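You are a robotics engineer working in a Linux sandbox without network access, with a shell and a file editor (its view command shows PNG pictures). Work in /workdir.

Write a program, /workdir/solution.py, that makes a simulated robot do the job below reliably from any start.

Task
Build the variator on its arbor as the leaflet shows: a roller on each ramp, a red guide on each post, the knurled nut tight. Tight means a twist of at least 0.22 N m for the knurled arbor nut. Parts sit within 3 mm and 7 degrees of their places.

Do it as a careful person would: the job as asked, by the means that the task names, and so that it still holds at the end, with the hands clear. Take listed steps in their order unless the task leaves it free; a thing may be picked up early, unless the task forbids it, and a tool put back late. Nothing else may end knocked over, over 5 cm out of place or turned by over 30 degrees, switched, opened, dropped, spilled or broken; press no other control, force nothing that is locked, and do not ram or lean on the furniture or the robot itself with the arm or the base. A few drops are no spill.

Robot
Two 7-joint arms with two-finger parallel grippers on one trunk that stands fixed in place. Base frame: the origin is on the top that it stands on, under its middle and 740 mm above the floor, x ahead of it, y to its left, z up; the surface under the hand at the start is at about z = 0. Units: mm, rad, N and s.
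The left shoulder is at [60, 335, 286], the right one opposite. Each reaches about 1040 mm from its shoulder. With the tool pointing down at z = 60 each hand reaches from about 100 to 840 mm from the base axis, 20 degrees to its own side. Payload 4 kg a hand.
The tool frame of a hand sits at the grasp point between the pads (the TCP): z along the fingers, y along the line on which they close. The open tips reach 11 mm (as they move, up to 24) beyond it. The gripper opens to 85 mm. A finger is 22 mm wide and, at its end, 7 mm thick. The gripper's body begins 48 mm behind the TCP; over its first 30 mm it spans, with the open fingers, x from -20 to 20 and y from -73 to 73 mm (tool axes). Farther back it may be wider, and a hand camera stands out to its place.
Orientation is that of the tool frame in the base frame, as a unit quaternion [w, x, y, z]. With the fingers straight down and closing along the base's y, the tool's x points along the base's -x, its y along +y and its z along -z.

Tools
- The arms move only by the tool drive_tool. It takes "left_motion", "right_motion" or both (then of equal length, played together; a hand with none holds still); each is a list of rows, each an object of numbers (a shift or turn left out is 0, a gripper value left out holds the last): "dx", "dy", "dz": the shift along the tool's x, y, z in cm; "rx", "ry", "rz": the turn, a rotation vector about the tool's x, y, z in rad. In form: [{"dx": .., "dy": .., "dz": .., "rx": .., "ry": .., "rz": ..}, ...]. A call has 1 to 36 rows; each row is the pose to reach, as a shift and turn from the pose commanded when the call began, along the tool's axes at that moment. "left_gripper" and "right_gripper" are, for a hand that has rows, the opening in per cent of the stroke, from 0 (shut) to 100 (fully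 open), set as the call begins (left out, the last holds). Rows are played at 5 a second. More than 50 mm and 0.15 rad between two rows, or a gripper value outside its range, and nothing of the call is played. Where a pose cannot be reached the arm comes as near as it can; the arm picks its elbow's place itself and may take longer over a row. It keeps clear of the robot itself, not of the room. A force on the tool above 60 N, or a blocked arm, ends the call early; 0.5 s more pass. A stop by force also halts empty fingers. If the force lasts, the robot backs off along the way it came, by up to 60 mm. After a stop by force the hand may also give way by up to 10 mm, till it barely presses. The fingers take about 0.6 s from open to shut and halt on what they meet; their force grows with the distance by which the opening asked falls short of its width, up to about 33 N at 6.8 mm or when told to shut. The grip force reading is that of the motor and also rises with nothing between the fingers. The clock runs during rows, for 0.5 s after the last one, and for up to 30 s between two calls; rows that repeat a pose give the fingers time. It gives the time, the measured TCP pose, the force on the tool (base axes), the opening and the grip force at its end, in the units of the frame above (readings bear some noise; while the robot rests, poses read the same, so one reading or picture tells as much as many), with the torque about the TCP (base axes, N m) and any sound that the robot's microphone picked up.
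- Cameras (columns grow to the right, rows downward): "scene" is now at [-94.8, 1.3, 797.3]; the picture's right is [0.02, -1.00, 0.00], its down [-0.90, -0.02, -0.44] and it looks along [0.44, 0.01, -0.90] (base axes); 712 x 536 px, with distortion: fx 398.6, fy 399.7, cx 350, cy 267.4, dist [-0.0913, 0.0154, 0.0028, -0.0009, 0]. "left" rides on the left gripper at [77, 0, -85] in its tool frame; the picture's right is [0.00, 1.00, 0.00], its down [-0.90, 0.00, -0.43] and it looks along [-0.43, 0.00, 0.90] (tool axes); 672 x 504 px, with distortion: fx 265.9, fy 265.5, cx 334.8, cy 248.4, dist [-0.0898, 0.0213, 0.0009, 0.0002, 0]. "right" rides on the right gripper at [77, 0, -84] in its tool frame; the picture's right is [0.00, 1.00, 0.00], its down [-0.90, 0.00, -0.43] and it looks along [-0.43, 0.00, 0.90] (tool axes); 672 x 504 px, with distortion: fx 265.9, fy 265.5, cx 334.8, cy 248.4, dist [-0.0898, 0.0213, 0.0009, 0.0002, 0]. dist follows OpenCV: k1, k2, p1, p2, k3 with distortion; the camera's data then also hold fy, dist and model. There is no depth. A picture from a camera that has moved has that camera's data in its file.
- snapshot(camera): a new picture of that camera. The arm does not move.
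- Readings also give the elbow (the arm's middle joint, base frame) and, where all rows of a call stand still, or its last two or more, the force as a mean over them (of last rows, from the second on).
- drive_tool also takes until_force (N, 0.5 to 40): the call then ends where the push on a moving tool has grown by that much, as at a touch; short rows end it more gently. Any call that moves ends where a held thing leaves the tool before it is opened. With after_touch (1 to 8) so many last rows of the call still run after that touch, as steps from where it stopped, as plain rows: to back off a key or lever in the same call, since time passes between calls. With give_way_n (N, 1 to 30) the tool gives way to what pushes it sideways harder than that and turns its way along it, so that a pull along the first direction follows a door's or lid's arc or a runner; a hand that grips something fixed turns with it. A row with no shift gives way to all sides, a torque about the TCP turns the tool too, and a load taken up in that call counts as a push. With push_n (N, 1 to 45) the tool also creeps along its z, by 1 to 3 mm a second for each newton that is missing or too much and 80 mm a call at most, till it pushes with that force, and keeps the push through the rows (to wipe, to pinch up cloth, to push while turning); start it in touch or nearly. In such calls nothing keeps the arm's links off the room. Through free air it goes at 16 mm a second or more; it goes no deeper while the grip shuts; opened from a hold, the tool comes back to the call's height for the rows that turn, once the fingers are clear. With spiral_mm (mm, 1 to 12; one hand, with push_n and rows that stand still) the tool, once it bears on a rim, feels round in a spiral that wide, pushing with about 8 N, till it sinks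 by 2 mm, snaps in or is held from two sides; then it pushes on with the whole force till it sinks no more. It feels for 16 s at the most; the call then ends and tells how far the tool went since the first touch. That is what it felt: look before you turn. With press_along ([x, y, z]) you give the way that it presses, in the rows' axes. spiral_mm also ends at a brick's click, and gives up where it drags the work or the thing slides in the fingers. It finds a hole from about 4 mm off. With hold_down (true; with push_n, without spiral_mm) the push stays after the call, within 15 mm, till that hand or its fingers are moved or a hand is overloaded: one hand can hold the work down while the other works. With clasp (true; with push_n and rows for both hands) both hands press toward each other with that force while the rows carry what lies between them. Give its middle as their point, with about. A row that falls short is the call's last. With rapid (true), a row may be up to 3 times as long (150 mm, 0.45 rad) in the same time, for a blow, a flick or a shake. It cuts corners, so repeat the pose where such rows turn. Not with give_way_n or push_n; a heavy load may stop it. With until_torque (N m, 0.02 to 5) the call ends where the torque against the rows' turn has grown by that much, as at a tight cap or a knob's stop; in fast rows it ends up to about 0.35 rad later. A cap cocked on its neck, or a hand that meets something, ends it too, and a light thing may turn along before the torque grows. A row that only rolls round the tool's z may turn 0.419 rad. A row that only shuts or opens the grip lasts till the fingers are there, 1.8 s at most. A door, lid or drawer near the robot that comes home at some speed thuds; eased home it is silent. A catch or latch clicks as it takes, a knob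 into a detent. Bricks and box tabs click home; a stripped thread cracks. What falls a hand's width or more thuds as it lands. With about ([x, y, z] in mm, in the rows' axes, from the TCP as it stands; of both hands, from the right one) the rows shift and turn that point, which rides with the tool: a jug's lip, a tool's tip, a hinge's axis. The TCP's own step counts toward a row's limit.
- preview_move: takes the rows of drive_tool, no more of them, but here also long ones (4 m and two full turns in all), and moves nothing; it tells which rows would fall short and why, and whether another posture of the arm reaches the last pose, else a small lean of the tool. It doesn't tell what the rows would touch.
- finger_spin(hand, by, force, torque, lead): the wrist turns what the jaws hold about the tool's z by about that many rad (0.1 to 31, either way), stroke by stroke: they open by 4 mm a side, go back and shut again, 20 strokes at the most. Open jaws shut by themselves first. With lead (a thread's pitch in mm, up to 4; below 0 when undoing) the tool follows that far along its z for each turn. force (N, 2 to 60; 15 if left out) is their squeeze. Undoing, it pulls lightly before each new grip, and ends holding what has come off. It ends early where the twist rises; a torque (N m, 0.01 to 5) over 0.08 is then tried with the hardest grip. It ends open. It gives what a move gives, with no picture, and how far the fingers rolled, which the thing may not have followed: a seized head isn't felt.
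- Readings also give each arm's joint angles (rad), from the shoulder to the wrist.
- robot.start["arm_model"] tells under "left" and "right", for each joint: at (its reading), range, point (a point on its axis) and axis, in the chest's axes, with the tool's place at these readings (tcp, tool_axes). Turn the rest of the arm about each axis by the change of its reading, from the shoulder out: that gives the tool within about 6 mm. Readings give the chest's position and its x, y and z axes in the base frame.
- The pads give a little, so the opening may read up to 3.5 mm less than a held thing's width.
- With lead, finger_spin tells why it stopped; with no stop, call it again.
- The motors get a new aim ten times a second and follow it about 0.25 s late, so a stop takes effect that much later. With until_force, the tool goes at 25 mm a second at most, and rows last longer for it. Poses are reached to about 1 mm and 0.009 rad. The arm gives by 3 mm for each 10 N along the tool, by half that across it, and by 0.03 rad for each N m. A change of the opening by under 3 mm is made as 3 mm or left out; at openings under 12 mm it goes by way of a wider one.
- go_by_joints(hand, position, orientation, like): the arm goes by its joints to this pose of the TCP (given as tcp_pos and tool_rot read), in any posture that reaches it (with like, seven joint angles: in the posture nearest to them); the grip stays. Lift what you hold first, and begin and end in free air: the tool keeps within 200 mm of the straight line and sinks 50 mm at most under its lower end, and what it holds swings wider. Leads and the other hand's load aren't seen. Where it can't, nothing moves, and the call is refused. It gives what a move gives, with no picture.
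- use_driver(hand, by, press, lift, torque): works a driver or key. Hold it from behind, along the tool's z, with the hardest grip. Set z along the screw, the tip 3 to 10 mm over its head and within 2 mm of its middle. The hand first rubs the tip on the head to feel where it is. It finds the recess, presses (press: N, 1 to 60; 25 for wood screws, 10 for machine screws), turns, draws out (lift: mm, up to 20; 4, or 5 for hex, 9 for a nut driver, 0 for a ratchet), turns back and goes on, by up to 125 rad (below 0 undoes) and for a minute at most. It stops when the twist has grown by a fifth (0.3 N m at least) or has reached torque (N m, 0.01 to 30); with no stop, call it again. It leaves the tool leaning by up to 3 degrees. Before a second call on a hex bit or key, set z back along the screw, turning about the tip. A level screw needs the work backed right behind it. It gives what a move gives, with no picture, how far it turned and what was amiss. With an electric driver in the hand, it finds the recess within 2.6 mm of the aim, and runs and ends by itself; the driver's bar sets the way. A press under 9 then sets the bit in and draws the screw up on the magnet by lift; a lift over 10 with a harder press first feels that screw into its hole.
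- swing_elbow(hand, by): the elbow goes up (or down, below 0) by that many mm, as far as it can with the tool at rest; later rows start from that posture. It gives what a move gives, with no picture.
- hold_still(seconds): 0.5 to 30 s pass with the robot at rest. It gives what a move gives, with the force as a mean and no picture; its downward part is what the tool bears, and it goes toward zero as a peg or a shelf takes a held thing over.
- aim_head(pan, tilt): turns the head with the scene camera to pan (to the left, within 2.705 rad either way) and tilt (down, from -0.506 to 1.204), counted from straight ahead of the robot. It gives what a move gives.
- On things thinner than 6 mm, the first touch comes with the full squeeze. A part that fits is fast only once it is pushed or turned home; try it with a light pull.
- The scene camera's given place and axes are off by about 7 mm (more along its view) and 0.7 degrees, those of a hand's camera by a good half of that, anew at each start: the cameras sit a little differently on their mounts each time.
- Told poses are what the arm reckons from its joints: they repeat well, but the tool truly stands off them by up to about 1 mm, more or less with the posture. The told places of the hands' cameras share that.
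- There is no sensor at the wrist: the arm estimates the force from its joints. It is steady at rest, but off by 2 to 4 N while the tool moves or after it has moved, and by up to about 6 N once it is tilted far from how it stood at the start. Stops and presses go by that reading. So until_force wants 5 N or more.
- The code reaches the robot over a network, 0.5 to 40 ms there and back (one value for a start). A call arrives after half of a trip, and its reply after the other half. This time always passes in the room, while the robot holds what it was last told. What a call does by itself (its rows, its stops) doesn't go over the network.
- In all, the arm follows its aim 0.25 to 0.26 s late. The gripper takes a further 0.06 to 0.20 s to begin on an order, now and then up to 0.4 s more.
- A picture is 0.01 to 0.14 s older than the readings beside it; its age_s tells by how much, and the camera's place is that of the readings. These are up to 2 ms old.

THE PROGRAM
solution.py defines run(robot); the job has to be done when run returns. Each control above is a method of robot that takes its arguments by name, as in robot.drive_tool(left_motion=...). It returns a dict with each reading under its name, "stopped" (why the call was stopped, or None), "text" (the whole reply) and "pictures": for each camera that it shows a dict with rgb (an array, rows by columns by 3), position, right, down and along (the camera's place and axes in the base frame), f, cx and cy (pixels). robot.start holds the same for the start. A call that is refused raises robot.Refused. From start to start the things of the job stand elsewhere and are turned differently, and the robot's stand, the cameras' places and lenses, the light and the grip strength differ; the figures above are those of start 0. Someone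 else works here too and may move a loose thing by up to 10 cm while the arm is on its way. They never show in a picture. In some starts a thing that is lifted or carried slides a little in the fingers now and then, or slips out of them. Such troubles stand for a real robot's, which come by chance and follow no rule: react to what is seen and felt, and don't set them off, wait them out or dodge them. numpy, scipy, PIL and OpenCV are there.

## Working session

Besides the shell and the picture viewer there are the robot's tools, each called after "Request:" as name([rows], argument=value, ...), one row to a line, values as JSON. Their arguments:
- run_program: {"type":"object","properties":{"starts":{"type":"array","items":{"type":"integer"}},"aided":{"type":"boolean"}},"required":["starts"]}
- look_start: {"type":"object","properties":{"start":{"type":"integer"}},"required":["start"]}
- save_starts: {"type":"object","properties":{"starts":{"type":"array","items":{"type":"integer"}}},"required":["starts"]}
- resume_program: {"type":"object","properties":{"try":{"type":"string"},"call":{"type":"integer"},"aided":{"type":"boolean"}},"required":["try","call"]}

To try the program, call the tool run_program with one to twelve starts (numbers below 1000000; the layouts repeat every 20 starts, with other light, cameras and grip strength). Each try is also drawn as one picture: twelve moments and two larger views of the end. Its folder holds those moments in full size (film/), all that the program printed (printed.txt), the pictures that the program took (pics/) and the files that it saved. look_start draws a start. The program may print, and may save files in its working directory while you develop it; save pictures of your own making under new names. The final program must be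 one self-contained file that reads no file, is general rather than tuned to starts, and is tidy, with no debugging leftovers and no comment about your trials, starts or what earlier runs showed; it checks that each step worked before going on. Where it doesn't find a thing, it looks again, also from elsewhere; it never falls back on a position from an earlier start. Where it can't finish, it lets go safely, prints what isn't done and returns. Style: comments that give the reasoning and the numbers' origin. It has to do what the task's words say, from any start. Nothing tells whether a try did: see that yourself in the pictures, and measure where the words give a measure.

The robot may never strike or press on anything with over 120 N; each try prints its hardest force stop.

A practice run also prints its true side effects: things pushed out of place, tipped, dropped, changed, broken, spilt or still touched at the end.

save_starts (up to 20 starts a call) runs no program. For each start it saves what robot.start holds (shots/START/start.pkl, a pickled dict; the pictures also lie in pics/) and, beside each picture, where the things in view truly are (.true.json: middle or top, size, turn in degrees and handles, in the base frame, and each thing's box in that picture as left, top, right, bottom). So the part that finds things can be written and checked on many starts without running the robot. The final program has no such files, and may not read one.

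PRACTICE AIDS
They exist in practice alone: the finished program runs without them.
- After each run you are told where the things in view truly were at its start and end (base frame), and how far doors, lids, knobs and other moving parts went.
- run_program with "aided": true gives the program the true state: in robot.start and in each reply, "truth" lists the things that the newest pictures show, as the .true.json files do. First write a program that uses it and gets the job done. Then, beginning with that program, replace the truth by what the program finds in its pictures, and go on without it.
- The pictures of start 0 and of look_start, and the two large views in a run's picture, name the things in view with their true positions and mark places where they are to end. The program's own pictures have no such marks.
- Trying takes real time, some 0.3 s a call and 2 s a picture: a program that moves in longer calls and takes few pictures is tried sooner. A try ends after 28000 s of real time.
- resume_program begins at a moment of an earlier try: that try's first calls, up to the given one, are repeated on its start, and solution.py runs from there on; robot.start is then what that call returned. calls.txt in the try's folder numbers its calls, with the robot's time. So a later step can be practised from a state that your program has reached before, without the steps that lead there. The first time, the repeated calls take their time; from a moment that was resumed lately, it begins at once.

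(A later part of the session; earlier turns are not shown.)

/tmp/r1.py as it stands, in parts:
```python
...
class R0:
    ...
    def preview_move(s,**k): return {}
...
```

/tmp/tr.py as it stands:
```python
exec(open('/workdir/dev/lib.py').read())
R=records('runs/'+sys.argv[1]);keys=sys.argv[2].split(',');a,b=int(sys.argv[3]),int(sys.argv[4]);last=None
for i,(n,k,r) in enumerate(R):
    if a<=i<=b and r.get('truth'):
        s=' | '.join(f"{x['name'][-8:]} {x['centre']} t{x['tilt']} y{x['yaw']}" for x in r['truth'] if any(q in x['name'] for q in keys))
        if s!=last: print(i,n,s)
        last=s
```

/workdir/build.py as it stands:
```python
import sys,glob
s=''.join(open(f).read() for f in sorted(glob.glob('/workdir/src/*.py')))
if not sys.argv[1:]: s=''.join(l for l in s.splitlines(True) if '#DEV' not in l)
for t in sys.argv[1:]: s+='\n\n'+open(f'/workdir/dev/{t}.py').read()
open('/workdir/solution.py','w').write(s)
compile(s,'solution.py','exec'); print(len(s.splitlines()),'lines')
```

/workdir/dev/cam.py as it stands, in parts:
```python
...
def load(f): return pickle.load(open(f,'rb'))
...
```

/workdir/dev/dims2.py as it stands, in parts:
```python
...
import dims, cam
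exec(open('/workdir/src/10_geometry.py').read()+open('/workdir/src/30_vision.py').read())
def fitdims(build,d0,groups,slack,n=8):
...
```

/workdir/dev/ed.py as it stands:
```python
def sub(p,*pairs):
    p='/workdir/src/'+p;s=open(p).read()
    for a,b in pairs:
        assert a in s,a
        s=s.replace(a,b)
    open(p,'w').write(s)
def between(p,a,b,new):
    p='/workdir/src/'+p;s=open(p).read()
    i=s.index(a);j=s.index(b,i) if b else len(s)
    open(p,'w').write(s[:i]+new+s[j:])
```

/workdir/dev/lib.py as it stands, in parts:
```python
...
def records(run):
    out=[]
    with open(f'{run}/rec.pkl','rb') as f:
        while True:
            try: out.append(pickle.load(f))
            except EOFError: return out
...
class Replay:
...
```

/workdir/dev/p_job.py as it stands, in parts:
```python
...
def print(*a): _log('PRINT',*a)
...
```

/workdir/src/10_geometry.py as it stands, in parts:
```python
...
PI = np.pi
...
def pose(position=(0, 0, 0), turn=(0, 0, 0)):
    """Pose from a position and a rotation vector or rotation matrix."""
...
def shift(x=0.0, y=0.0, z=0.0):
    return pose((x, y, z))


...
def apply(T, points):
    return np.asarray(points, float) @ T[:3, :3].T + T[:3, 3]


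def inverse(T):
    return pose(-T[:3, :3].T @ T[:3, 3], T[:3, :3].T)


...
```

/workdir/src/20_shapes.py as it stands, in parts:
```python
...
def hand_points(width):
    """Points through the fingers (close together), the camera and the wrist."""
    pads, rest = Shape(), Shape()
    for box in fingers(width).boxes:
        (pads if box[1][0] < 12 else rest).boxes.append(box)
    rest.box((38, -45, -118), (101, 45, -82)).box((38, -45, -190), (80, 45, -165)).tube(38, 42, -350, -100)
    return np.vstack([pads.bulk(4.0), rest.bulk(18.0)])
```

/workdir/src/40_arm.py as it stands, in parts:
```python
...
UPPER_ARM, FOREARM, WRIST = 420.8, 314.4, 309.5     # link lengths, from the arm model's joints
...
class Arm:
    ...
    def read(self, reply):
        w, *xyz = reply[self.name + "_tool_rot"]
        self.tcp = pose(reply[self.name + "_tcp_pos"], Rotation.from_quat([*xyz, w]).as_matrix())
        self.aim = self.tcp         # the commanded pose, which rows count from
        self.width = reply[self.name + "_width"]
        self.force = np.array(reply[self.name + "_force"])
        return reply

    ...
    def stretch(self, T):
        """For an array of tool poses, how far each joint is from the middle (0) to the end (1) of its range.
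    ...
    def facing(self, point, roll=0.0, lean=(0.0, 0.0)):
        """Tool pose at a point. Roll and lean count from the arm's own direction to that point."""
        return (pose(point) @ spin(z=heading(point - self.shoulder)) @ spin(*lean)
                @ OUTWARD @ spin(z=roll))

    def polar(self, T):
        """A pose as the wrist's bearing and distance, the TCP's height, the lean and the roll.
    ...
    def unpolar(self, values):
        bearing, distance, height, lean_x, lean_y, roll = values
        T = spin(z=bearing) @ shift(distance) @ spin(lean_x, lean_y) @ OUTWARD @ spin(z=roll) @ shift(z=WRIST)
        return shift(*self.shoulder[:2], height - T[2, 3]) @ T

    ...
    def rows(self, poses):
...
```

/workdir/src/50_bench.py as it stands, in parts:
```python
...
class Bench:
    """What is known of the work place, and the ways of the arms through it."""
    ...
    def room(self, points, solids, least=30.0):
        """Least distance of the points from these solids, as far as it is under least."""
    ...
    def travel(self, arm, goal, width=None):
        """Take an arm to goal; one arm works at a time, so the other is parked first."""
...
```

View /workdir/pics/a.png

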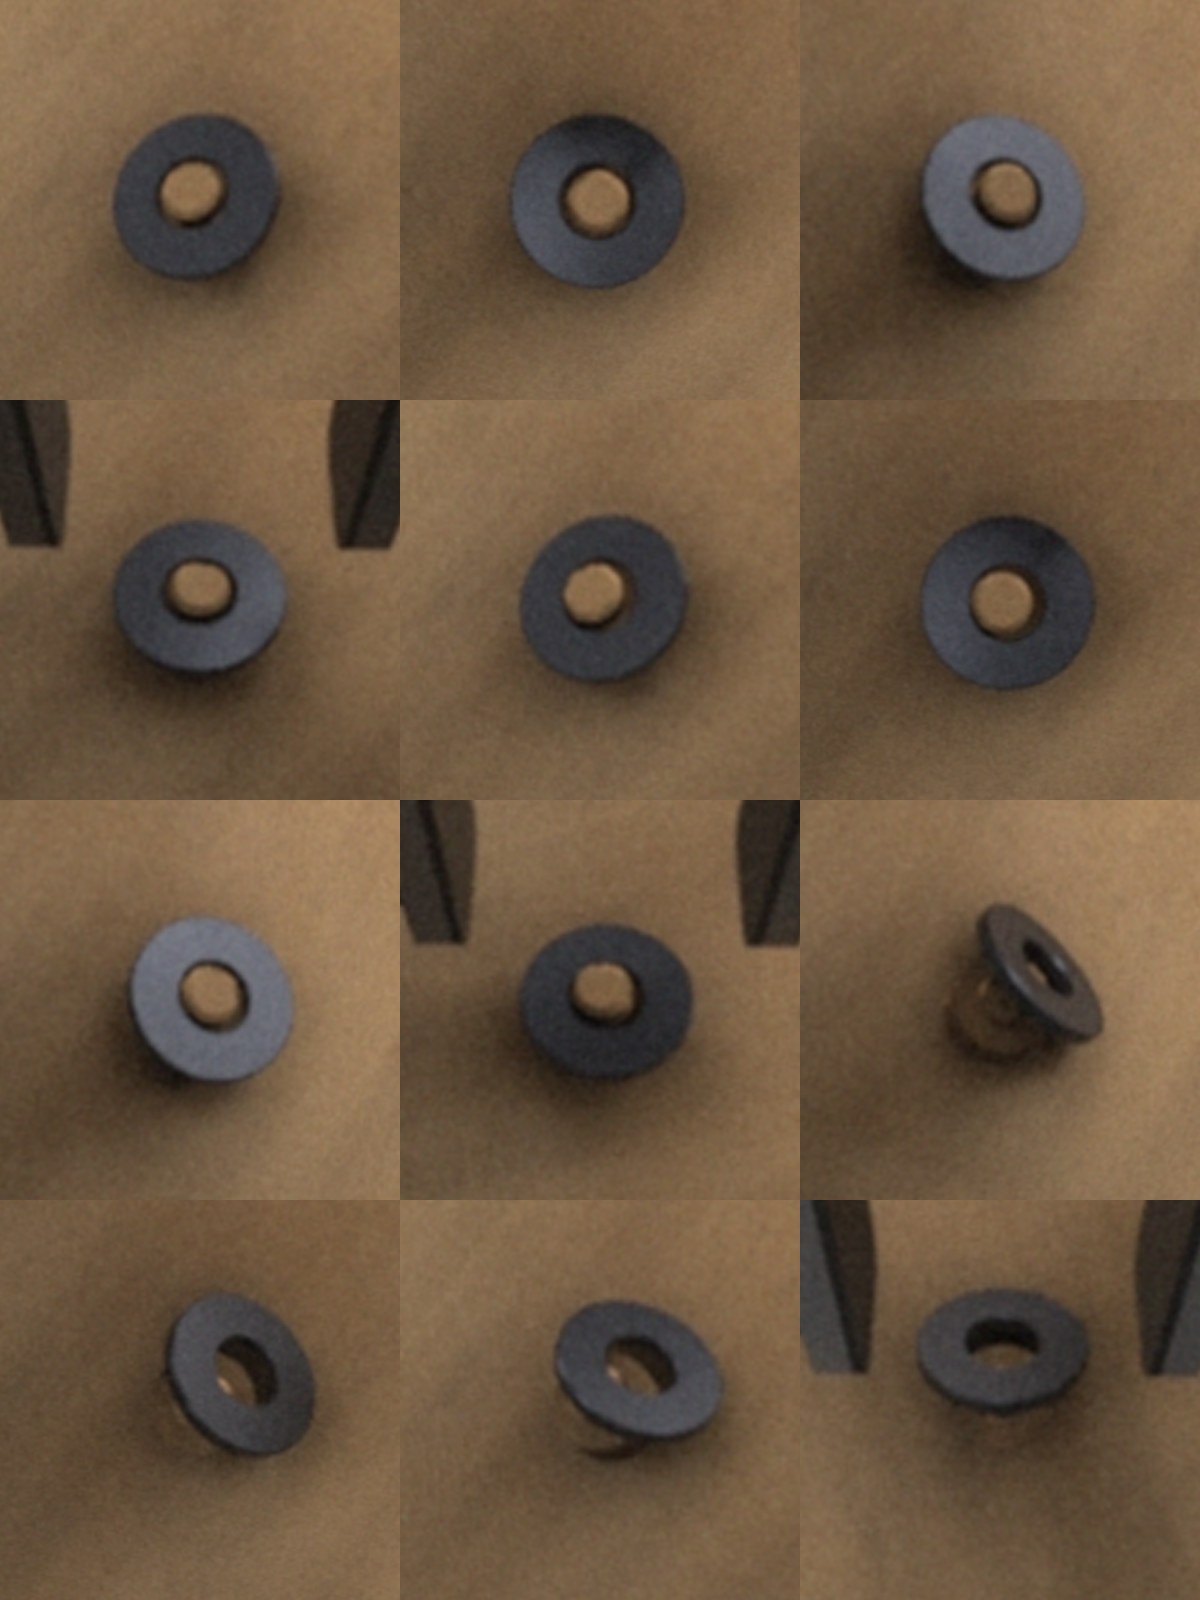

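```bash
cd /workdir && python /tmp/tr.py 017_start8 nut,washer,plate 754 800 | cut -c1-170; python /tmp/tr.py 017_start17 nut 676 712 | cut -c1-170; python - <<'EOF'
exec(open('/workdir/dev/lib.py').read())
R=records('runs/017_start8')
print(R[760][2]['text'][:1500])
print([x for x in R[761][2]['truth'] if 'nut' in x['name'] or 'arbor' in x['name']])
EOF
ls runs/017_start8; tail -20 runs/017_start8/printed.txt | cut -c1-600
```

```text
754 drive_tool mp plate [361.0, 90.0, 96.0] t0 y-87.0 | r washer [360.0, 90.0, 104.0] t0 y-7.0 | rbor nut [360.0, 90.0, 120.0] t0 y76.0
756 finger_spin mp plate [361.0, 90.0, 96.0] t0 y-87.0 | r washer [360.0, 90.0, 104.0] t0 y-7.0 | rbor nut [360.0, 90.0, 117.0] t0 y-135.0
758 finger_spin mp plate [361.0, 90.0, 96.0] t0 y-87.0 | r washer [360.0, 90.0, 104.0] t0 y-7.0 | rbor nut [360.0, 90.0, 114.0] t0 y-135.0
760 finger_spin mp plate [361.0, 90.0, 96.0] t0 y-87.0 | r washer [360.0, 90.0, 103.0] t0 y-8.0 | rbor nut [360.0, 90.0, 112.0] t0 y60.0
676 snapshot rbor nut [360.0, 90.0, 114.0] t0 y20.0
677 finger_spin rbor nut [360.0, 90.0, 112.0] t0 y-140.0
701 drive_tool rbor nut [360.0, 90.0, 112.0] t0 y-139.0
704 drive_tool rbor nut [360.0, 90.0, 112.0] t0 y-138.0
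706 drive_tool rbor nut [360.0, 90.0, 112.0] t0 y-137.0
707 drive_tool rbor nut [360.0, 90.0, 112.0] t0 y-136.0
710 finger_spin rbor nut [360.0, 90.0, 115.0] t0 y-104.0
712 finger_spin rbor nut [360.0, 90.0, 117.0] t0 y-105.0
time_s: 1013.4
left_tcp_pos: [310.3, 579.7, 286.6]
left_tool_rot: [0.001, 0.924, 0.383, 0.001]
left_force: [0.9, -1.1, -0.8]
left_mean force: [0.91, -1.18, -0.8]
left_moment: [0.43, 0.1, -0.42]
left_width: 84.8
left_grasp_force: 0.0
left_joint angles: [-0.555, 0.134, 0.271, 1.787, -0.042, 1.223, 0.054]
left_elbow: [105.9, 365.1, 703.2]
right_tcp_pos: [360.1, 90.0, 130.5]
right_tool_rot: [0.002, 0.8, -0.6, 0.007]
right_force: [0.9, 0.1, -0.6]
right_mean force: [0.93, -0.06, -0.41]
right_moment: [-0.05, 0.2, -0.06]
right_width: 50.5
right_grasp_force: 0.1
right_joint angles: [1.23, 0.688, 0.456, 1.524, -0.318, 1.009, -1.979]
right_elbow: [156.1, -77.9, 609.0]
chest position: [-0.0, -0.1, 285.8]
chest axes: [[1.0, 0.0, 0.0], [0.0, 1.0, 0.0], [0.0, 0.0, 1.0]]
head pan, tilt: [0.002, 1.1]
stops so far: 1, the hardest at 60 N
fingers rolled: 8.762
strokes: 5
stopped: the twist at the wrist rose to the torque asked for
[{'name': 'arbor washer', 'centre': [360.0, 90.0, 103.0], 'size': [30.0, 30.0, 3.0], 'yaw': -8.0, 'tilt': 0, 'foot_top_z': [102.0, 105.0]}, {'name': 'knurled arbor nut', 'centre': [360.0, 90.0, 112.0], 'size': [34.0, 34.0, 15.0], 'yaw': 60.0, 'tilt': 0, 'foot_top_z': [105.0, 120.0]}, {'name': 'variator arbor', 'centre': [360.0, 90.0, 63.0], 'size': [130.0, 120.0, 102.0], 'yaw': -90.0, 'tilt': 0, 'foot_top_z': [12.0, 114.0]}]
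calls.txt
film
film.png
log.txt
pics
printed.txt
rec.pkl
solution.py
states.pkl
calls 795 real 1895 s cpu 187 s
```

```bash
cd /workdir && cat > dev/p_reach.py <<'EOF'
def _run(robot):
    b=Bench(robot);rng=np.random.default_rng(int(robot.start['left_tcp_pos'][0]*10));out=[]
    for arm in b.arms: b.travel(arm,arm.facing(arm.shoulder+(170,arm.side*250,0)));b.active=None
    while len(out)<260:
        arm=b.arms[rng.integers(2)];own=rng.random()<.25
        p=np.array([rng.uniform(70,260),arm.side*(rng.uniform(200,470) if own else rng.uniform(-470,100)),rng.uniform(25,45)])
        a=rng.uniform(0,2*PI);lean=rng.choice([0,0,.26,.52,.79])
        T=arm.facing(p,rng.uniform(-2.4,2.4),(lean*np.cos(a),lean*np.sin(a)))
        st=arm.stretch(T[None])[:,0]
        if st.max()>1.08 or b.room(apply(T,hand_points(30)),b.body)<2: continue
        A,B=arm.polar(arm.aim),arm.polar(shift(z=32)@T)
        def path(s):
            v=A+(B-A)*s*s*(3-2*s);v[1:3]+=np.sin(PI*s)*np.array([.5*(450-v[1]),25]);return arm.unpolar(v)
        r=robot.preview_move(**arm.rows([path(s) for s in np.linspace(0,1,21)[1:]]+[shift(z=z)@T for z in(24,16,8,0)]))
        out.append((arm.name,T,r['text']))
    _pk.dump(out,open('reach.pkl','wb'))
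EOF
python - <<'EOF'
exec(open('/workdir/dev/ed.py').read())
sub('10_geometry.py',("    return pose(-T[:3, :3].T @ T[:3, 3], T[:3, :3].T)","    return np.linalg.inv(T)"))
EOF
python build.py rec p_reach
```

```text
1757 lines
```

Request:
run_program(starts=[0,1,2,3,6,9], aided=true)

```text
start 0: the program crashed; ended at 0 s after 0 calls; force stops 0; side effects: none; picture: runs/018_start0/film.png
truly, at the start (base frame, mm): brass spacer middle [265.0, 230.0, 23.0], turned -90.0 degrees; drive boss middle [188.0, 66.0, 17.0], turned 124.0 degrees; variator pulley middle [395.0, 280.0, 33.0], turned -90.0 degrees; roller weight middle [255.0, -40.0, 21.0], turned -90.0 degrees; roller weight middle [255.0, -95.0, 21.0], turned -90.0 degrees; roller weight middle [255.0, -150.0, 21.0], turned -90.0 degrees; roller weight middle [310.0, -40.0, 21.0], turned -90.0 degrees; roller weight middle [310.0, -95.0, 21.0], turned -90.0 degrees; roller weight middle [310.0, -150.0, 21.0], turned -90.0 degrees; ramp plate middle [415.0, -80.0, 26.0], turned -90.0 degrees; slide guide middle [213.0, -167.0, 21.0], turned 121.0 degrees; slide guide middle [363.0, -280.0, 6.0], turned -138.0 degrees; slide guide middle [433.0, -236.0, 21.0], turned -19.0 degrees; arbor washer middle [435.0, -185.0, 22.0], turned -90.0 degrees; knurled arbor nut middle [156.0, 203.0, 8.0], turned 162.0 degrees; variator leaflet middle [609.0, 69.0, 133.0], turned -88.0 degrees
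truly, at the end (base frame, mm): brass spacer middle [265.0, 230.0, 23.0], turned -90.0 degrees; drive boss middle [188.0, 66.0, 17.0], turned 124.0 degrees; variator pulley middle [395.0, 280.0, 33.0], turned -90.0 degrees; roller weight middle [255.0, -40.0, 21.0], turned -90.0 degrees; roller weight middle [255.0, -95.0, 21.0], turned -90.0 degrees; roller weight middle [255.0, -150.0, 21.0], turned -90.0 degrees; roller weight middle [310.0, -40.0, 21.0], turned -90.0 degrees; roller weight middle [310.0, -95.0, 21.0], turned -90.0 degrees; roller weight middle [310.0, -150.0, 21.0], turned -90.0 degrees; ramp plate middle [415.0, -80.0, 26.0], turned -90.0 degrees; slide guide middle [213.0, -167.0, 21.0], turned 121.0 degrees; slide guide middle [363.0, -280.0, 6.0], turned -138.0 degrees; slide guide middle [433.0, -236.0, 21.0], turned -19.0 degrees; arbor washer middle [435.0, -185.0, 22.0], turned -90.0 degrees; knurled arbor nut middle [156.0, 203.0, 8.0], turned 162.0 degrees; variator leaflet middle [609.0, 69.0, 133.0], turned -88.0 degrees
Traceback (most recent call last):
  File "solution.py", line 1699, in run
    if not _restore(job):  #DEV
           ^^^^^^^^
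NameError: name '_restore' is not defined

start 1: the program crashed; ended at 0 s after 0 calls; force stops 0; side effects: none; picture: runs/018_start1/film.png
truly, at the start (base frame, mm): brass spacer middle [265.0, 230.0, 23.0], turned -90.0 degrees; drive boss middle [192.0, 7.0, 17.0], turned -36.0 degrees; variator pulley middle [395.0, 280.0, 33.0], turned -90.0 degrees; roller weight middle [255.0, -40.0, 21.0], turned -90.0 degrees; roller weight middle [255.0, -95.0, 21.0], turned -90.0 degrees; roller weight middle [255.0, -150.0, 21.0], turned -90.0 degrees; roller weight middle [310.0, -40.0, 21.0], turned -90.0 degrees; roller weight middle [310.0, -95.0, 21.0], turned -90.0 degrees; roller weight middle [310.0, -150.0, 21.0], turned -90.0 degrees; ramp plate middle [415.0, -80.0, 26.0], turned -90.0 degrees; slide guide middle [164.0, -210.0, 9.0], turned 81.0 degrees; slide guide middle [380.0, -185.0, 21.0], turned -80.0 degrees; slide guide middle [329.0, -244.0, 21.0], turned 124.0 degrees; arbor washer middle [435.0, -185.0, 22.0], turned -90.0 degrees; knurled arbor nut middle [165.0, 311.0, 8.0], turned 173.0 degrees; variator leaflet middle [614.0, 101.0, 133.0], turned -89.0 degrees
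truly, at the end (base frame, mm): brass spacer middle [265.0, 230.0, 23.0], turned -90.0 degrees; drive boss middle [192.0, 7.0, 17.0], turned -36.0 degrees; variator pulley middle [395.0, 280.0, 33.0], turned -90.0 degrees; roller weight middle [255.0, -40.0, 21.0], turned -90.0 degrees; roller weight middle [255.0, -95.0, 21.0], turned -90.0 degrees; roller weight middle [255.0, -150.0, 21.0], turned -90.0 degrees; roller weight middle [310.0, -40.0, 21.0], turned -90.0 degrees; roller weight middle [310.0, -95.0, 21.0], turned -90.0 degrees; roller weight middle [310.0, -150.0, 21.0], turned -90.0 degrees; ramp plate middle [415.0, -80.0, 26.0], turned -90.0 degrees; slide guide middle [164.0, -210.0, 9.0], turned 81.0 degrees; slide guide middle [380.0, -185.0, 21.0], turned -80.0 degrees; slide guide middle [329.0, -244.0, 21.0], turned 124.0 degrees; arbor washer middle [435.0, -185.0, 22.0], turned -90.0 degrees; knurled arbor nut middle [165.0, 311.0, 8.0], turned 173.0 degrees; variator leaflet middle [614.0, 101.0, 133.0], turned -89.0 degrees
Traceback (most recent call last):
  File "solution.py", line 1699, in run
    if not _restore(job):  #DEV
           ^^^^^^^^
NameError: name '_restore' is not defined

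start 2: the program crashed; ended at 0 s after 0 calls; force stops 0; side effects: none; picture: runs/018_start2/film.png
truly, at the start (base frame, mm): brass spacer middle [265.0, 280.0, 23.0], turned -90.0 degrees; drive boss middle [179.0, 144.0, 12.0], turned 86.0 degrees; variator pulley middle [395.0, 330.0, 33.0], turned -90.0 degrees; roller weight middle [255.0, 10.0, 21.0], turned -90.0 degrees; roller weight middle [255.0, -45.0, 21.0], turned -90.0 degrees; roller weight middle [255.0, -100.0, 21.0], turned -90.0 degrees; roller weight middle [310.0, 10.0, 21.0], turned -90.0 degrees; roller weight middle [310.0, -45.0, 21.0], turned -90.0 degrees; roller weight middle [310.0, -100.0, 21.0], turned -90.0 degrees; ramp plate middle [415.0, -30.0, 26.0], turned -90.0 degrees; slide guide middle [283.0, -197.0, 21.0], turned -130.0 degrees; slide guide middle [341.0, -197.0, 21.0], turned 125.0 degrees; slide guide middle [489.0, -135.0, 21.0], turned 136.0 degrees; arbor washer middle [435.0, -135.0, 22.0], turned -90.0 degrees; knurled arbor nut middle [199.0, 415.0, 14.0], turned 25.0 degrees; variator leaflet middle [613.0, 101.0, 133.0], turned -91.0 degrees
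truly, at the end (base frame, mm): brass spacer middle [265.0, 280.0, 23.0], turned -90.0 degrees; drive boss middle [179.0, 144.0, 12.0], turned 86.0 degrees; variator pulley middle [395.0, 330.0, 33.0], turned -90.0 degrees; roller weight middle [255.0, 10.0, 21.0], turned -90.0 degrees; roller weight middle [255.0, -45.0, 21.0], turned -90.0 degrees; roller weight middle [255.0, -100.0, 21.0], turned -90.0 degrees; roller weight middle [310.0, 10.0, 21.0], turned -90.0 degrees; roller weight middle [310.0, -45.0, 21.0], turned -90.0 degrees; roller weight middle [310.0, -100.0, 21.0], turned -90.0 degrees; ramp plate middle [415.0, -30.0, 26.0], turned -90.0 degrees; slide guide middle [283.0, -197.0, 21.0], turned -130.0 degrees; slide guide middle [341.0, -197.0, 21.0], turned 125.0 degrees; slide guide middle [489.0, -135.0, 21.0], turned 136.0 degrees; arbor washer middle [435.0, -135.0, 22.0], turned -90.0 degrees; knurled arbor nut middle [199.0, 415.0, 14.0], turned 25.0 degrees; variator leaflet middle [613.0, 101.0, 133.0], turned -91.0 degrees
Traceback (most recent call last):
  File "solution.py", line 1699, in run
    if not _restore(job):  #DEV
           ^^^^^^^^
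NameError: name '_restore' is not defined

start 3: the program crashed; ended at 0 s after 0 calls; force stops 0; side effects: none; picture: runs/018_start3/film.png
truly, at the start (base frame, mm): brass spacer middle [265.0, 230.0, 23.0], turned -90.0 degrees; drive boss middle [238.0, 180.0, 29.0], turned 121.0 degrees; variator pulley middle [356.0, 227.0, 33.0], turned -90.0 degrees; roller weight middle [255.0, -40.0, 21.0], turned -90.0 degrees; roller weight middle [255.0, -95.0, 21.0], turned -90.0 degrees; roller weight middle [255.0, -150.0, 21.0], turned -90.0 degrees; roller weight middle [310.0, -40.0, 21.0], turned -90.0 degrees; roller weight middle [310.0, -95.0, 21.0], turned -90.0 degrees; roller weight middle [310.0, -150.0, 21.0], turned -90.0 degrees; ramp plate middle [415.0, -80.0, 26.0], turned -90.0 degrees; slide guide middle [185.0, 103.0, 9.0], turned 47.0 degrees; slide guide middle [453.0, -226.0, 21.0], turned -85.0 degrees; slide guide middle [472.0, -274.0, 9.0], turned 5.0 degrees; arbor washer middle [435.0, -185.0, 22.0], turned -90.0 degrees; knurled arbor nut middle [286.0, 417.0, 20.0], turned 100.0 degrees; variator leaflet middle [610.0, 133.0, 133.0], turned -89.0 degrees
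truly, at the end (base frame, mm): brass spacer middle [265.0, 230.0, 23.0], turned -90.0 degrees; drive boss middle [238.0, 180.0, 29.0], turned 121.0 degrees; variator pulley middle [356.0, 227.0, 33.0], turned -90.0 degrees; roller weight middle [255.0, -40.0, 21.0], turned -90.0 degrees; roller weight middle [255.0, -95.0, 21.0], turned -90.0 degrees; roller weight middle [255.0, -150.0, 21.0], turned -90.0 degrees; roller weight middle [310.0, -40.0, 21.0], turned -90.0 degrees; roller weight middle [310.0, -95.0, 21.0], turned -90.0 degrees; roller weight middle [310.0, -150.0, 21.0], turned -90.0 degrees; ramp plate middle [415.0, -80.0, 26.0], turned -90.0 degrees; slide guide middle [185.0, 103.0, 9.0], turned 47.0 degrees; slide guide middle [453.0, -226.0, 21.0], turned -85.0 degrees; slide guide middle [472.0, -274.0, 9.0], turned 5.0 degrees; arbor washer middle [435.0, -185.0, 22.0], turned -90.0 degrees; knurled arbor nut middle [286.0, 417.0, 20.0], turned 100.0 degrees; variator leaflet middle [610.0, 133.0, 133.0], turned -89.0 degrees
Traceback (most recent call last):
  File "solution.py", line 1699, in run
    if not _restore(job):  #DEV
           ^^^^^^^^
NameError: name '_restore' is not defined

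start 6: the program crashed; ended at 0 s after 0 calls; force stops 0; side effects: none; picture: runs/018_start6/film.png
truly, at the start (base frame, mm): brass spacer middle [265.0, 230.0, 23.0], turned -90.0 degrees; drive boss middle [271.0, 38.0, 29.0], turned -147.0 degrees; variator pulley middle [395.0, 280.0, 33.0], turned -90.0 degrees; roller weight middle [255.0, -40.0, 21.0], turned -90.0 degrees; roller weight middle [255.0, -95.0, 21.0], turned -90.0 degrees; roller weight middle [255.0, -150.0, 21.0], turned -90.0 degrees; roller weight middle [310.0, -40.0, 21.0], turned -90.0 degrees; roller weight middle [310.0, -95.0, 21.0], turned -90.0 degrees; roller weight middle [310.0, -150.0, 21.0], turned -90.0 degrees; ramp plate middle [415.0, -80.0, 26.0], turned -90.0 degrees; slide guide middle [223.0, -272.0, 9.0], turned 111.0 degrees; slide guide middle [337.0, -183.0, 21.0], turned -56.0 degrees; slide guide middle [382.0, -279.0, 9.0], turned -177.0 degrees; arbor washer middle [435.0, -185.0, 22.0], turned -90.0 degrees; knurled arbor nut middle [243.0, 390.0, 20.0], turned -109.0 degrees; variator leaflet middle [600.0, 90.0, 133.0], turned -90.0 degrees
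truly, at the end (base frame, mm): brass spacer middle [265.0, 230.0, 23.0], turned -90.0 degrees; drive boss middle [271.0, 38.0, 29.0], turned -147.0 degrees; variator pulley middle [395.0, 280.0, 33.0], turned -90.0 degrees; roller weight middle [255.0, -40.0, 21.0], turned -90.0 degrees; roller weight middle [255.0, -95.0, 21.0], turned -90.0 degrees; roller weight middle [255.0, -150.0, 21.0], turned -90.0 degrees; roller weight middle [310.0, -40.0, 21.0], turned -90.0 degrees; roller weight middle [310.0, -95.0, 21.0], turned -90.0 degrees; roller weight middle [310.0, -150.0, 21.0], turned -90.0 degrees; ramp plate middle [415.0, -80.0, 26.0], turned -90.0 degrees; slide guide middle [223.0, -272.0, 9.0], turned 111.0 degrees; slide guide middle [337.0, -183.0, 21.0], turned -56.0 degrees; slide guide middle [382.0, -279.0, 9.0], turned -177.0 degrees; arbor washer middle [435.0, -185.0, 22.0], turned -90.0 degrees; knurled arbor nut middle [243.0, 390.0, 20.0], turned -109.0 degrees; variator leaflet middle [600.0, 90.0, 133.0], turned -90.0 degrees
Traceback (most recent call last):
  File "solution.py", line 1699, in run
    if not _restore(job):  #DEV
           ^^^^^^^^
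NameError: name '_restore' is not defined

start 9: the program crashed; ended at 0 s after 0 calls; force stops 0; side effects: none; picture: runs/018_start9/film.png
truly, at the start (base frame, mm): brass spacer middle [215.0, 230.0, 23.0], turned -90.0 degrees; drive boss middle [128.0, 295.0, 12.0], turned -91.0 degrees; variator pulley middle [345.0, 280.0, 33.0], turned -90.0 degrees; roller weight middle [205.0, -40.0, 21.0], turned -90.0 degrees; roller weight middle [205.0, -95.0, 21.0], turned -90.0 degrees; roller weight middle [205.0, -150.0, 21.0], turned -90.0 degrees; roller weight middle [260.0, -40.0, 21.0], turned -90.0 degrees; roller weight middle [260.0, -95.0, 21.0], turned -90.0 degrees; roller weight middle [260.0, -150.0, 21.0], turned -90.0 degrees; ramp plate middle [365.0, -80.0, 26.0], turned -90.0 degrees; slide guide middle [175.0, -8.0, 21.0], turned -81.0 degrees; slide guide middle [288.0, -278.0, 9.0], turned 92.0 degrees; slide guide middle [337.0, -175.0, 21.0], turned -151.0 degrees; arbor washer middle [385.0, -185.0, 22.0], turned -90.0 degrees; knurled arbor nut middle [137.0, 338.0, 8.0], turned -175.0 degrees; variator leaflet middle [563.0, 144.0, 133.0], turned -90.0 degrees
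truly, at the end (base frame, mm): brass spacer middle [215.0, 230.0, 23.0], turned -90.0 degrees; drive boss middle [128.0, 295.0, 12.0], turned -91.0 degrees; variator pulley middle [345.0, 280.0, 33.0], turned -90.0 degrees; roller weight middle [205.0, -40.0, 21.0], turned -90.0 degrees; roller weight middle [205.0, -95.0, 21.0], turned -90.0 degrees; roller weight middle [205.0, -150.0, 21.0], turned -90.0 degrees; roller weight middle [260.0, -40.0, 21.0], turned -90.0 degrees; roller weight middle [260.0, -95.0, 21.0], turned -90.0 degrees; roller weight middle [260.0, -150.0, 21.0], turned -90.0 degrees; ramp plate middle [365.0, -80.0, 26.0], turned -90.0 degrees; slide guide middle [175.0, -8.0, 21.0], turned -81.0 degrees; slide guide middle [288.0, -278.0, 9.0], turned 92.0 degrees; slide guide middle [337.0, -175.0, 21.0], turned -151.0 degrees; arbor washer middle [385.0, -185.0, 22.0], turned -90.0 degrees; knurled arbor nut middle [137.0, 338.0, 8.0], turned -175.0 degrees; variator leaflet middle [563.0, 144.0, 133.0], turned -90.0 degrees
Traceback (most recent call last):
  File "solution.py", line 1699, in run
    if not _restore(job):  #DEV
           ^^^^^^^^
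NameError: name '_restore' is not defined
```

```bash
cd /workdir && python build.py rec p_job p_reach && cat > /tmp/smoke.py <<'EOF'
# smoke test of solution.py on a kinematic dummy
import runpy,pickle,os,numpy as np,sys
from scipy.spatial.transform import Rotation as Ro
os.makedirs('/tmp/sm',exist_ok=True);os.chdir('/tmp/sm')
class D:
    class Refused(Exception): pass
    def __init__(s): s.start=pickle.load(open('/workdir/shots/0/start.pkl','rb'));s.r={k:v for k,v in s.start.items() if k!='pictures'};s.r['stopped']=None
    def preview_move(s,**k): return {'text':'ok'}
    def drive_tool(s,**k):
        for h in('left','right'):
            if h+'_motion' in k:
                m=k[h+'_motion'][-1];w,*q=s.r[h+'_tool_rot'];R=Ro.from_quat([*q,w])
                s.r[h+'_tcp_pos']=np.array(s.r[h+'_tcp_pos'])+R.apply([10*m['dx'],10*m['dy'],10*m['dz']])
                q=(R*Ro.from_rotvec([m['rx'],m['ry'],m['rz']])).as_quat();s.r[h+'_tool_rot']=[q[3],*q[:3]]
        return dict(s.r)
runpy.run_path('/workdir/solution.py')['run'](D())
EOF
python /tmp/smoke.py; ls -la /tmp/sm
```

```text
1799 lines
calls 266 real 1 s cpu 2 s
total 2048
drwxr-xr-x 2 agent agent    4096 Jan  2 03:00 .
drwxrwxrwt 6 root  root     4096 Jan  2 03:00 ..
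-rw-r--r-- 1 agent agent   43296 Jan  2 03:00 reach.pkl
-rw-r--r-- 1 agent agent 2041748 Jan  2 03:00 rec.pkl
```

Request:
run_program(starts=[0,1,2,3], aided=true)

```text
start 0: the program ran to its end; ended at 23 s after 266 calls; force stops 0; side effects: none; picture: runs/019_start0/film.png
truly, at the start (base frame, mm): brass spacer middle [265.0, 230.0, 23.0], turned -90.0 degrees; drive boss middle [188.0, 66.0, 17.0], turned 124.0 degrees; variator pulley middle [395.0, 280.0, 33.0], turned -90.0 degrees; roller weight middle [255.0, -40.0, 21.0], turned -90.0 degrees; roller weight middle [255.0, -95.0, 21.0], turned -90.0 degrees; roller weight middle [255.0, -150.0, 21.0], turned -90.0 degrees; roller weight middle [310.0, -40.0, 21.0], turned -90.0 degrees; roller weight middle [310.0, -95.0, 21.0], turned -90.0 degrees; roller weight middle [310.0, -150.0, 21.0], turned -90.0 degrees; ramp plate middle [415.0, -80.0, 26.0], turned -90.0 degrees; slide guide middle [213.0, -167.0, 21.0], turned 121.0 degrees; slide guide middle [363.0, -280.0, 6.0], turned -138.0 degrees; slide guide middle [433.0, -236.0, 21.0], turned -19.0 degrees; arbor washer middle [435.0, -185.0, 22.0], turned -90.0 degrees; knurled arbor nut middle [156.0, 203.0, 8.0], turned 162.0 degrees; variator leaflet middle [609.0, 69.0, 133.0], turned -88.0 degrees
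truly, at the end (base frame, mm): brass spacer middle [265.0, 230.0, 23.0], turned -90.0 degrees; drive boss middle [188.0, 66.0, 17.0], turned 124.0 degrees; variator pulley middle [395.0, 280.0, 33.0], turned -90.0 degrees; roller weight middle [255.0, -40.0, 21.0], turned -90.0 degrees; roller weight middle [255.0, -95.0, 21.0], turned -90.0 degrees; roller weight middle [255.0, -150.0, 21.0], turned -90.0 degrees; roller weight middle [310.0, -40.0, 21.0], turned -90.0 degrees; roller weight middle [310.0, -95.0, 21.0], turned -90.0 degrees; roller weight middle [310.0, -150.0, 21.0], turned -90.0 degrees; ramp plate middle [415.0, -80.0, 26.0], turned -90.0 degrees; slide guide middle [213.0, -167.0, 21.0], turned 121.0 degrees; slide guide middle [363.0, -280.0, 6.0], turned -138.0 degrees; slide guide middle [433.0, -236.0, 21.0], turned -19.0 degrees; arbor washer middle [435.0, -185.0, 22.0], turned -90.0 degrees; knurled arbor nut middle [156.0, 203.0, 8.0], turned 162.0 degrees
calls 266 real 38 s cpu 3 s

start 1: the program ran to its end; ended at 30 s after 266 calls; force stops 0; side effects: none; picture: runs/019_start1/film.png
truly, at the start (base frame, mm): brass spacer middle [265.0, 230.0, 23.0], turned -90.0 degrees; drive boss middle [192.0, 7.0, 17.0], turned -36.0 degrees; variator pulley middle [395.0, 280.0, 33.0], turned -90.0 degrees; roller weight middle [255.0, -40.0, 21.0], turned -90.0 degrees; roller weight middle [255.0, -95.0, 21.0], turned -90.0 degrees; roller weight middle [255.0, -150.0, 21.0], turned -90.0 degrees; roller weight middle [310.0, -40.0, 21.0], turned -90.0 degrees; roller weight middle [310.0, -95.0, 21.0], turned -90.0 degrees; roller weight middle [310.0, -150.0, 21.0], turned -90.0 degrees; ramp plate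 middle [415.0, -80.0, 26.0], turned -90.0 degrees; slide guide middle [164.0, -210.0, 9.0], turned 81.0 degrees; slide guide middle [380.0, -185.0, 21.0], turned -80.0 degrees; slide guide middle [329.0, -244.0, 21.0], turned 124.0 degrees; arbor washer middle [435.0, -185.0, 22.0], turned -90.0 degrees; knurled arbor nut middle [165.0, 311.0, 8.0], turned 173.0 degrees; variator leaflet middle [614.0, 101.0, 133.0], turned -89.0 degrees
truly, at the end (base frame, mm): brass spacer middle [265.0, 230.0, 23.0], turned -90.0 degrees; drive boss middle [192.0, 7.0, 17.0], turned -36.0 degrees; variator pulley middle [395.0, 280.0, 33.0], turned -90.0 degrees; roller weight middle [255.0, -40.0, 21.0], turned -90.0 degrees; roller weight middle [255.0, -95.0, 21.0], turned -90.0 degrees; roller weight middle [255.0, -150.0, 21.0], turned -90.0 degrees; roller weight middle [310.0, -40.0, 21.0], turned -90.0 degrees; roller weight middle [310.0, -95.0, 21.0], turned -90.0 degrees; roller weight middle [310.0, -150.0, 21.0], turned -90.0 degrees; ramp plate middle [415.0, -80.0, 26.0], turned -90.0 degrees; slide guide middle [164.0, -210.0, 9.0], turned 81.0 degrees; slide guide middle [380.0, -185.0, 21.0], turned -80.0 degrees; slide guide middle [329.0, -244.0, 21.0], turned 124.0 degrees; arbor washer middle [435.0, -185.0, 22.0], turned -90.0 degrees; knurled arbor nut middle [165.0, 311.0, 8.0], turned 173.0 degrees
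calls 266 real 42 s cpu 3 s

start 2: the program ran to its end; ended at 22 s after 266 calls; force stops 0; side effects: none; picture: runs/019_start2/film.png
truly, at the start (base frame, mm): brass spacer middle [265.0, 280.0, 23.0], turned -90.0 degrees; drive boss middle [179.0, 144.0, 12.0], turned 86.0 degrees; variator pulley middle [395.0, 330.0, 33.0], turned -90.0 degrees; roller weight middle [255.0, 10.0, 21.0], turned -90.0 degrees; roller weight middle [255.0, -45.0, 21.0], turned -90.0 degrees; roller weight middle [255.0, -100.0, 21.0], turned -90.0 degrees; roller weight middle [310.0, 10.0, 21.0], turned -90.0 degrees; roller weight middle [310.0, -45.0, 21.0], turned -90.0 degrees; roller weight middle [310.0, -100.0, 21.0], turned -90.0 degrees; ramp plate middle [415.0, -30.0, 26.0], turned -90.0 degrees; slide guide middle [283.0, -197.0, 21.0], turned -130.0 degrees; slide guide middle [341.0, -197.0, 21.0], turned 125.0 degrees; slide guide middle [489.0, -135.0, 21.0], turned 136.0 degrees; arbor washer middle [435.0, -135.0, 22.0], turned -90.0 degrees; knurled arbor nut middle [199.0, 415.0, 14.0], turned 25.0 degrees; variator leaflet middle [613.0, 101.0, 133.0], turned -91.0 degrees
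truly, at the end (base frame, mm): brass spacer middle [265.0, 280.0, 23.0], turned -90.0 degrees; drive boss middle [179.0, 144.0, 12.0], turned 86.0 degrees; variator pulley middle [395.0, 330.0, 33.0], turned -90.0 degrees; roller weight middle [255.0, 10.0, 21.0], turned -90.0 degrees; roller weight middle [255.0, -45.0, 21.0], turned -90.0 degrees; roller weight middle [255.0, -100.0, 21.0], turned -90.0 degrees; roller weight middle [310.0, 10.0, 21.0], turned -90.0 degrees; roller weight middle [310.0, -45.0, 21.0], turned -90.0 degrees; roller weight middle [310.0, -100.0, 21.0], turned -90.0 degrees; ramp plate middle [415.0, -30.0, 26.0], turned -90.0 degrees; slide guide middle [283.0, -197.0, 21.0], turned -130.0 degrees; slide guide middle [341.0, -197.0, 21.0], turned 125.0 degrees; slide guide middle [489.0, -135.0, 21.0], turned 136.0 degrees; arbor washer middle [435.0, -135.0, 22.0], turned -90.0 degrees; knurled arbor nut middle [199.0, 415.0, 14.0], turned 25.0 degrees
calls 266 real 39 s cpu 3 s

start 3: the program ran to its end; ended at 23 s after 266 calls; force stops 0; side effects: none; picture: runs/019_start3/film.png
truly, at the start (base frame, mm): brass spacer middle [265.0, 230.0, 23.0], turned -90.0 degrees; drive boss middle [238.0, 180.0, 29.0], turned 121.0 degrees; variator pulley middle [356.0, 227.0, 33.0], turned -90.0 degrees; roller weight middle [255.0, -40.0, 21.0], turned -90.0 degrees; roller weight middle [255.0, -95.0, 21.0], turned -90.0 degrees; roller weight middle [255.0, -150.0, 21.0], turned -90.0 degrees; roller weight middle [310.0, -40.0, 21.0], turned -90.0 degrees; roller weight middle [310.0, -95.0, 21.0], turned -90.0 degrees; roller weight middle [310.0, -150.0, 21.0], turned -90.0 degrees; ramp plate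 middle [415.0, -80.0, 26.0], turned -90.0 degrees; slide guide middle [185.0, 103.0, 9.0], turned 47.0 degrees; slide guide middle [453.0, -226.0, 21.0], turned -85.0 degrees; slide guide middle [472.0, -274.0, 9.0], turned 5.0 degrees; arbor washer middle [435.0, -185.0, 22.0], turned -90.0 degrees; knurled arbor nut middle [286.0, 417.0, 20.0], turned 100.0 degrees; variator leaflet middle [610.0, 133.0, 133.0], turned -89.0 degrees
truly, at the end (base frame, mm): brass spacer middle [265.0, 230.0, 23.0], turned -90.0 degrees; drive boss middle [238.0, 180.0, 29.0], turned 121.0 degrees; variator pulley middle [356.0, 227.0, 33.0], turned -90.0 degrees; roller weight middle [255.0, -40.0, 21.0], turned -90.0 degrees; roller weight middle [255.0, -95.0, 21.0], turned -90.0 degrees; roller weight middle [255.0, -150.0, 21.0], turned -90.0 degrees; roller weight middle [310.0, -40.0, 21.0], turned -90.0 degrees; roller weight middle [310.0, -95.0, 21.0], turned -90.0 degrees; roller weight middle [310.0, -150.0, 21.0], turned -90.0 degrees; ramp plate middle [415.0, -80.0, 26.0], turned -90.0 degrees; slide guide middle [185.0, 103.0, 9.0], turned 47.0 degrees; slide guide middle [453.0, -226.0, 21.0], turned -85.0 degrees; slide guide middle [472.0, -274.0, 9.0], turned 5.0 degrees; arbor washer middle [435.0, -185.0, 22.0], turned -90.0 degrees; knurled arbor nut middle [286.0, 417.0, 20.0], turned 100.0 degrees
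calls 266 real 37 s cpu 3 s
```

```bash
cd /workdir && cat > /tmp/ra.py <<'EOF'
exec(open('/workdir/dev/lib.py').read())
import re,collections
b=Bench(Replay('runs/019_start0'));A={a.name:a for a in b.arms};rows=[]
def seg(p,a,c):
    t=np.clip((p-a)@(c-a)/((c-a)@(c-a)),0,1);return np.linalg.norm(a+t*(c-a)-p)
for f in glob.glob('runs/019*/reach.pkl'):
    for h,T,t in pickle.load(open(f,'rb')):
        a=A[h];last='24' in t.split('(')[0]
        why=re.sub(r'row \d+: ','',t.split('(')[1].split(';')[0]) if '(' in t else 'ok'
        w=T[:3,3]-WRIST*T[:3,2];o=a.shoulder*(1,-1,1)
        pts=apply(T,hand_points(85))
        rows.append((why,last,seg(np.zeros(2),a.shoulder[:2],w[:2]),seg(o[:2],a.shoulder[:2],w[:2]),np.hypot(*pts[:,:2].T).min(),np.hypot(*(pts-o)[:,:2].T).min(),np.hypot(*(pts-a.shoulder)[:,:2].T).min(),*a.stretch(T[None])[:,0],t,T,h))
print(collections.Counter((r[0],r[1]) for r in rows))
X=np.array([r[2:13] for r in rows],float);why=np.array([r[0] for r in rows]);names='segTrunk segOther handTrunk handOther handOwn span bend twist roll inward near'.split()
for k,n in enumerate(names[:5]):
    print(n)
    for lo,hi in zip([0,60,70,80,90,100,110,120,130,140,150,170],[60,70,80,90,100,110,120,130,140,150,170,200]):
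        m=(X[:,k]>=lo)&(X[:,k]<hi)
        if m.any(): print('  ',lo,dict(collections.Counter(str(w)[-12:] for w in why[m])))
pickle.dump((X,why,rows),open('/tmp/ra.pkl','wb'))
EOF
python /tmp/ra.py
```

```text
Counter({('ok', False): 1001, ("the arm would meet the robot's body", True): 29, ('the arm would meet the other arm', True): 9, ('joint 4 at its end ', False): 1})
segTrunk
   0 {'ok': 23, "robot's body": 2, 'he other arm': 1}
   60 {'ok': 7}
   70 {'ok': 22, "robot's body": 1}
   80 {'ok': 22, 'he other arm': 1, "robot's body": 1}
   90 {'ok': 28, "robot's body": 6, 'he other arm': 2}
   100 {"robot's body": 3, 'he other arm': 4, 'ok': 38}
   110 {'ok': 48, "robot's body": 6, 'he other arm': 1}
   120 {'ok': 77, "robot's body": 2}
   130 {'ok': 88, "robot's body": 3}
   140 {'ok': 66, ' at its end ': 1, "robot's body": 1}
   150 {'ok': 135, "robot's body": 1}
   170 {'ok': 172, "robot's body": 1}
segOther
   60 {'he other arm': 1}
   70 {"robot's body": 1}
   80 {"robot's body": 1, 'he other arm': 2}
   90 {'he other arm': 5, 'ok': 2, "robot's body": 3}
   100 {'ok': 4, "robot's body": 4}
   110 {'ok': 19, "robot's body": 5, 'he other arm': 1}
   120 {"robot's body": 4, 'ok': 17}
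   130 {'ok': 32, "robot's body": 1}
   140 {'ok': 32}
   150 {'ok': 62, "robot's body": 4, ' at its end ': 1}
   170 {'ok': 100, "robot's body": 1}
handTrunk
   0 {'ok': 18}
   60 {'ok': 25, "robot's body": 1}
   70 {'ok': 42}
   80 {'ok': 24}
   90 {'ok': 53}
   100 {'ok': 41}
   110 {'ok': 45}
   120 {'ok': 43, 'he other arm': 1}
   130 {'ok': 47}
   140 {'ok': 61}
   150 {'ok': 94, "robot's body": 4}
   170 {'ok': 141, "robot's body": 5, 'he other arm': 1}
handOther
   0 {'he other arm': 7, "robot's body": 19, 'ok': 21}
   60 {"robot's body": 4, 'ok': 47, 'he other arm': 1}
   70 {"robot's body": 3, 'ok': 52, 'he other arm': 1}
   80 {'ok': 43}
   90 {'ok': 46}
   100 {'ok': 53}
   110 {'ok': 39, ' at its end ': 1}
   120 {'ok': 37}
   130 {'ok': 45}
   140 {'ok': 42}
   150 {'ok': 68, "robot's body": 1}
   170 {'ok': 72}
handOwn
   0 {"robot's body": 2, 'ok': 2}
   60 {'ok': 7}
   70 {'ok': 9}
   80 {'ok': 4}
   90 {'ok': 8}
   100 {'ok': 6}
   110 {'ok': 9}
   120 {'ok': 13}
   130 {'ok': 11}
   140 {'ok': 8}
   150 {'ok': 15}
   170 {'ok': 19}
```

```bash
cd /workdir && python - <<'EOF'
exec(open('/workdir/dev/lib.py').read())
X,why,rows=pickle.load(open('/tmp/ra.pkl','rb'));bad=why!='ok'
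b=Bench(Replay('runs/019_start0'))
feet=b.body[1:]
room=np.array([b.room(apply(r[-2],hand_points(85)),feet,80) for r in rows])
for lo,hi in zip([-50,0,5,10,15,20,25,30,40,50],[0,5,10,15,20,25,30,40,50,79]):
    m=(room>=lo)&(room<hi);print(lo,m.sum(),bad[m].sum())
for i in np.nonzero(bad&(room>12))[0]:
    r=rows[i];print(r[-1],r[-2][:3,3],r[-2][:3,2],X[i,:5].round(),room[i].round(),r[-3][20:125])
EOF
```

```text
-50 6 6
0 11 8
5 23 10
10 29 5
15 28 3
20 32 4
25 31 1
30 47 0
40 62 0
50 146 1
left [ 155.28 -388.92   36.67] [-0. -0. -1.] [103.  87. 344.  71. 650.] 23.0  short: row 19, 20, 21, 22, 23, 24 (row 19: the arm would meet the robot's body; short by 16.0 mm and 0.0
right [ 96.86 416.96  42.41] [-0.43  0.25 -0.87] [139. 163. 362.  61. 645.] 13.0 l short: row 19, 20, 21, 22, 23, 24 (row 19: the arm would meet the robot's body; short by 42.0 mm and 0.
left [ 256.95 -216.67   36.33] [ 0.58 -0.42 -0.7 ] [ 75. 243.  61. 165. 363.] 80.0  short: row 17, 18, 19, 20, 21, 22, 23, 24 (row 17: the arm would meet the robot's body; short by 18.0 mm
right [101.97 442.66  33.79] [-0.65  0.28 -0.7 ] [167. 221. 400.  70. 686.] 22.0 l short: row 18, 19, 20, 21, 22, 23, 24 (row 18: the arm would meet the robot's body; short by 36.0 mm an
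left [ 114.13 -238.99   39.99] [-0. -0. -1.] [ 91. 106. 189.  64. 475.] 16.0  short: row 20, 21, 22, 23, 24 (row 20: the arm would meet the robot's body; short by 7.0 mm and 0.0 rad;
right [114.15 452.44  44.08] [-0.15  0.21 -0.97] [105.  91. 373.  74. 676.] 26.0 l short: row 19, 20, 21, 22, 23, 24 (row 19: the arm would meet the robot's body; short by 38.0 mm and 0.
left [ 244.97 -382.64   28.44] [-0. -0. -1.] [141. 166. 383. 117. 676.] 69.0  short: row 20 (row 20: joint 4 at its end (1 is at the shoulder); short by 5.0 mm and 0.0 rad; another p
left [ 173.9  -330.8    27.08] [-0. -0. -1.] [115. 112. 299.  72. 595.] 24.0  short: row 22, 23, 24 (row 22: the arm would meet the robot's body; short by 8.0 mm and 0.0 rad; no clea
left [ 215.65 -405.23   40.46] [ 0.2  -0.45 -0.87] [111. 114. 249.  71. 546.] 23.0  short: row 20, 21, 22, 23, 24 (row 20: the arm would meet the other arm; short by 5.0 mm and 0.0 rad; no
right [113.54 238.44  36.72] [ 0. -0. -1.] [ 91. 106. 189.  64. 472.] 16.0 l short: row 20, 21, 22, 23, 24 (row 20: the arm would meet the robot's body; short by 5.0 mm and 0.0 rad
left [ 237.66 -261.89   32.77] [ 0.29  0.4  -0.87] [100.  81. 312.  63. 563.] 15.0  short: row 19, 20, 21, 22, 23, 24 (row 19: the arm would meet the other arm; short by 17.0 mm and 0.017 
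```

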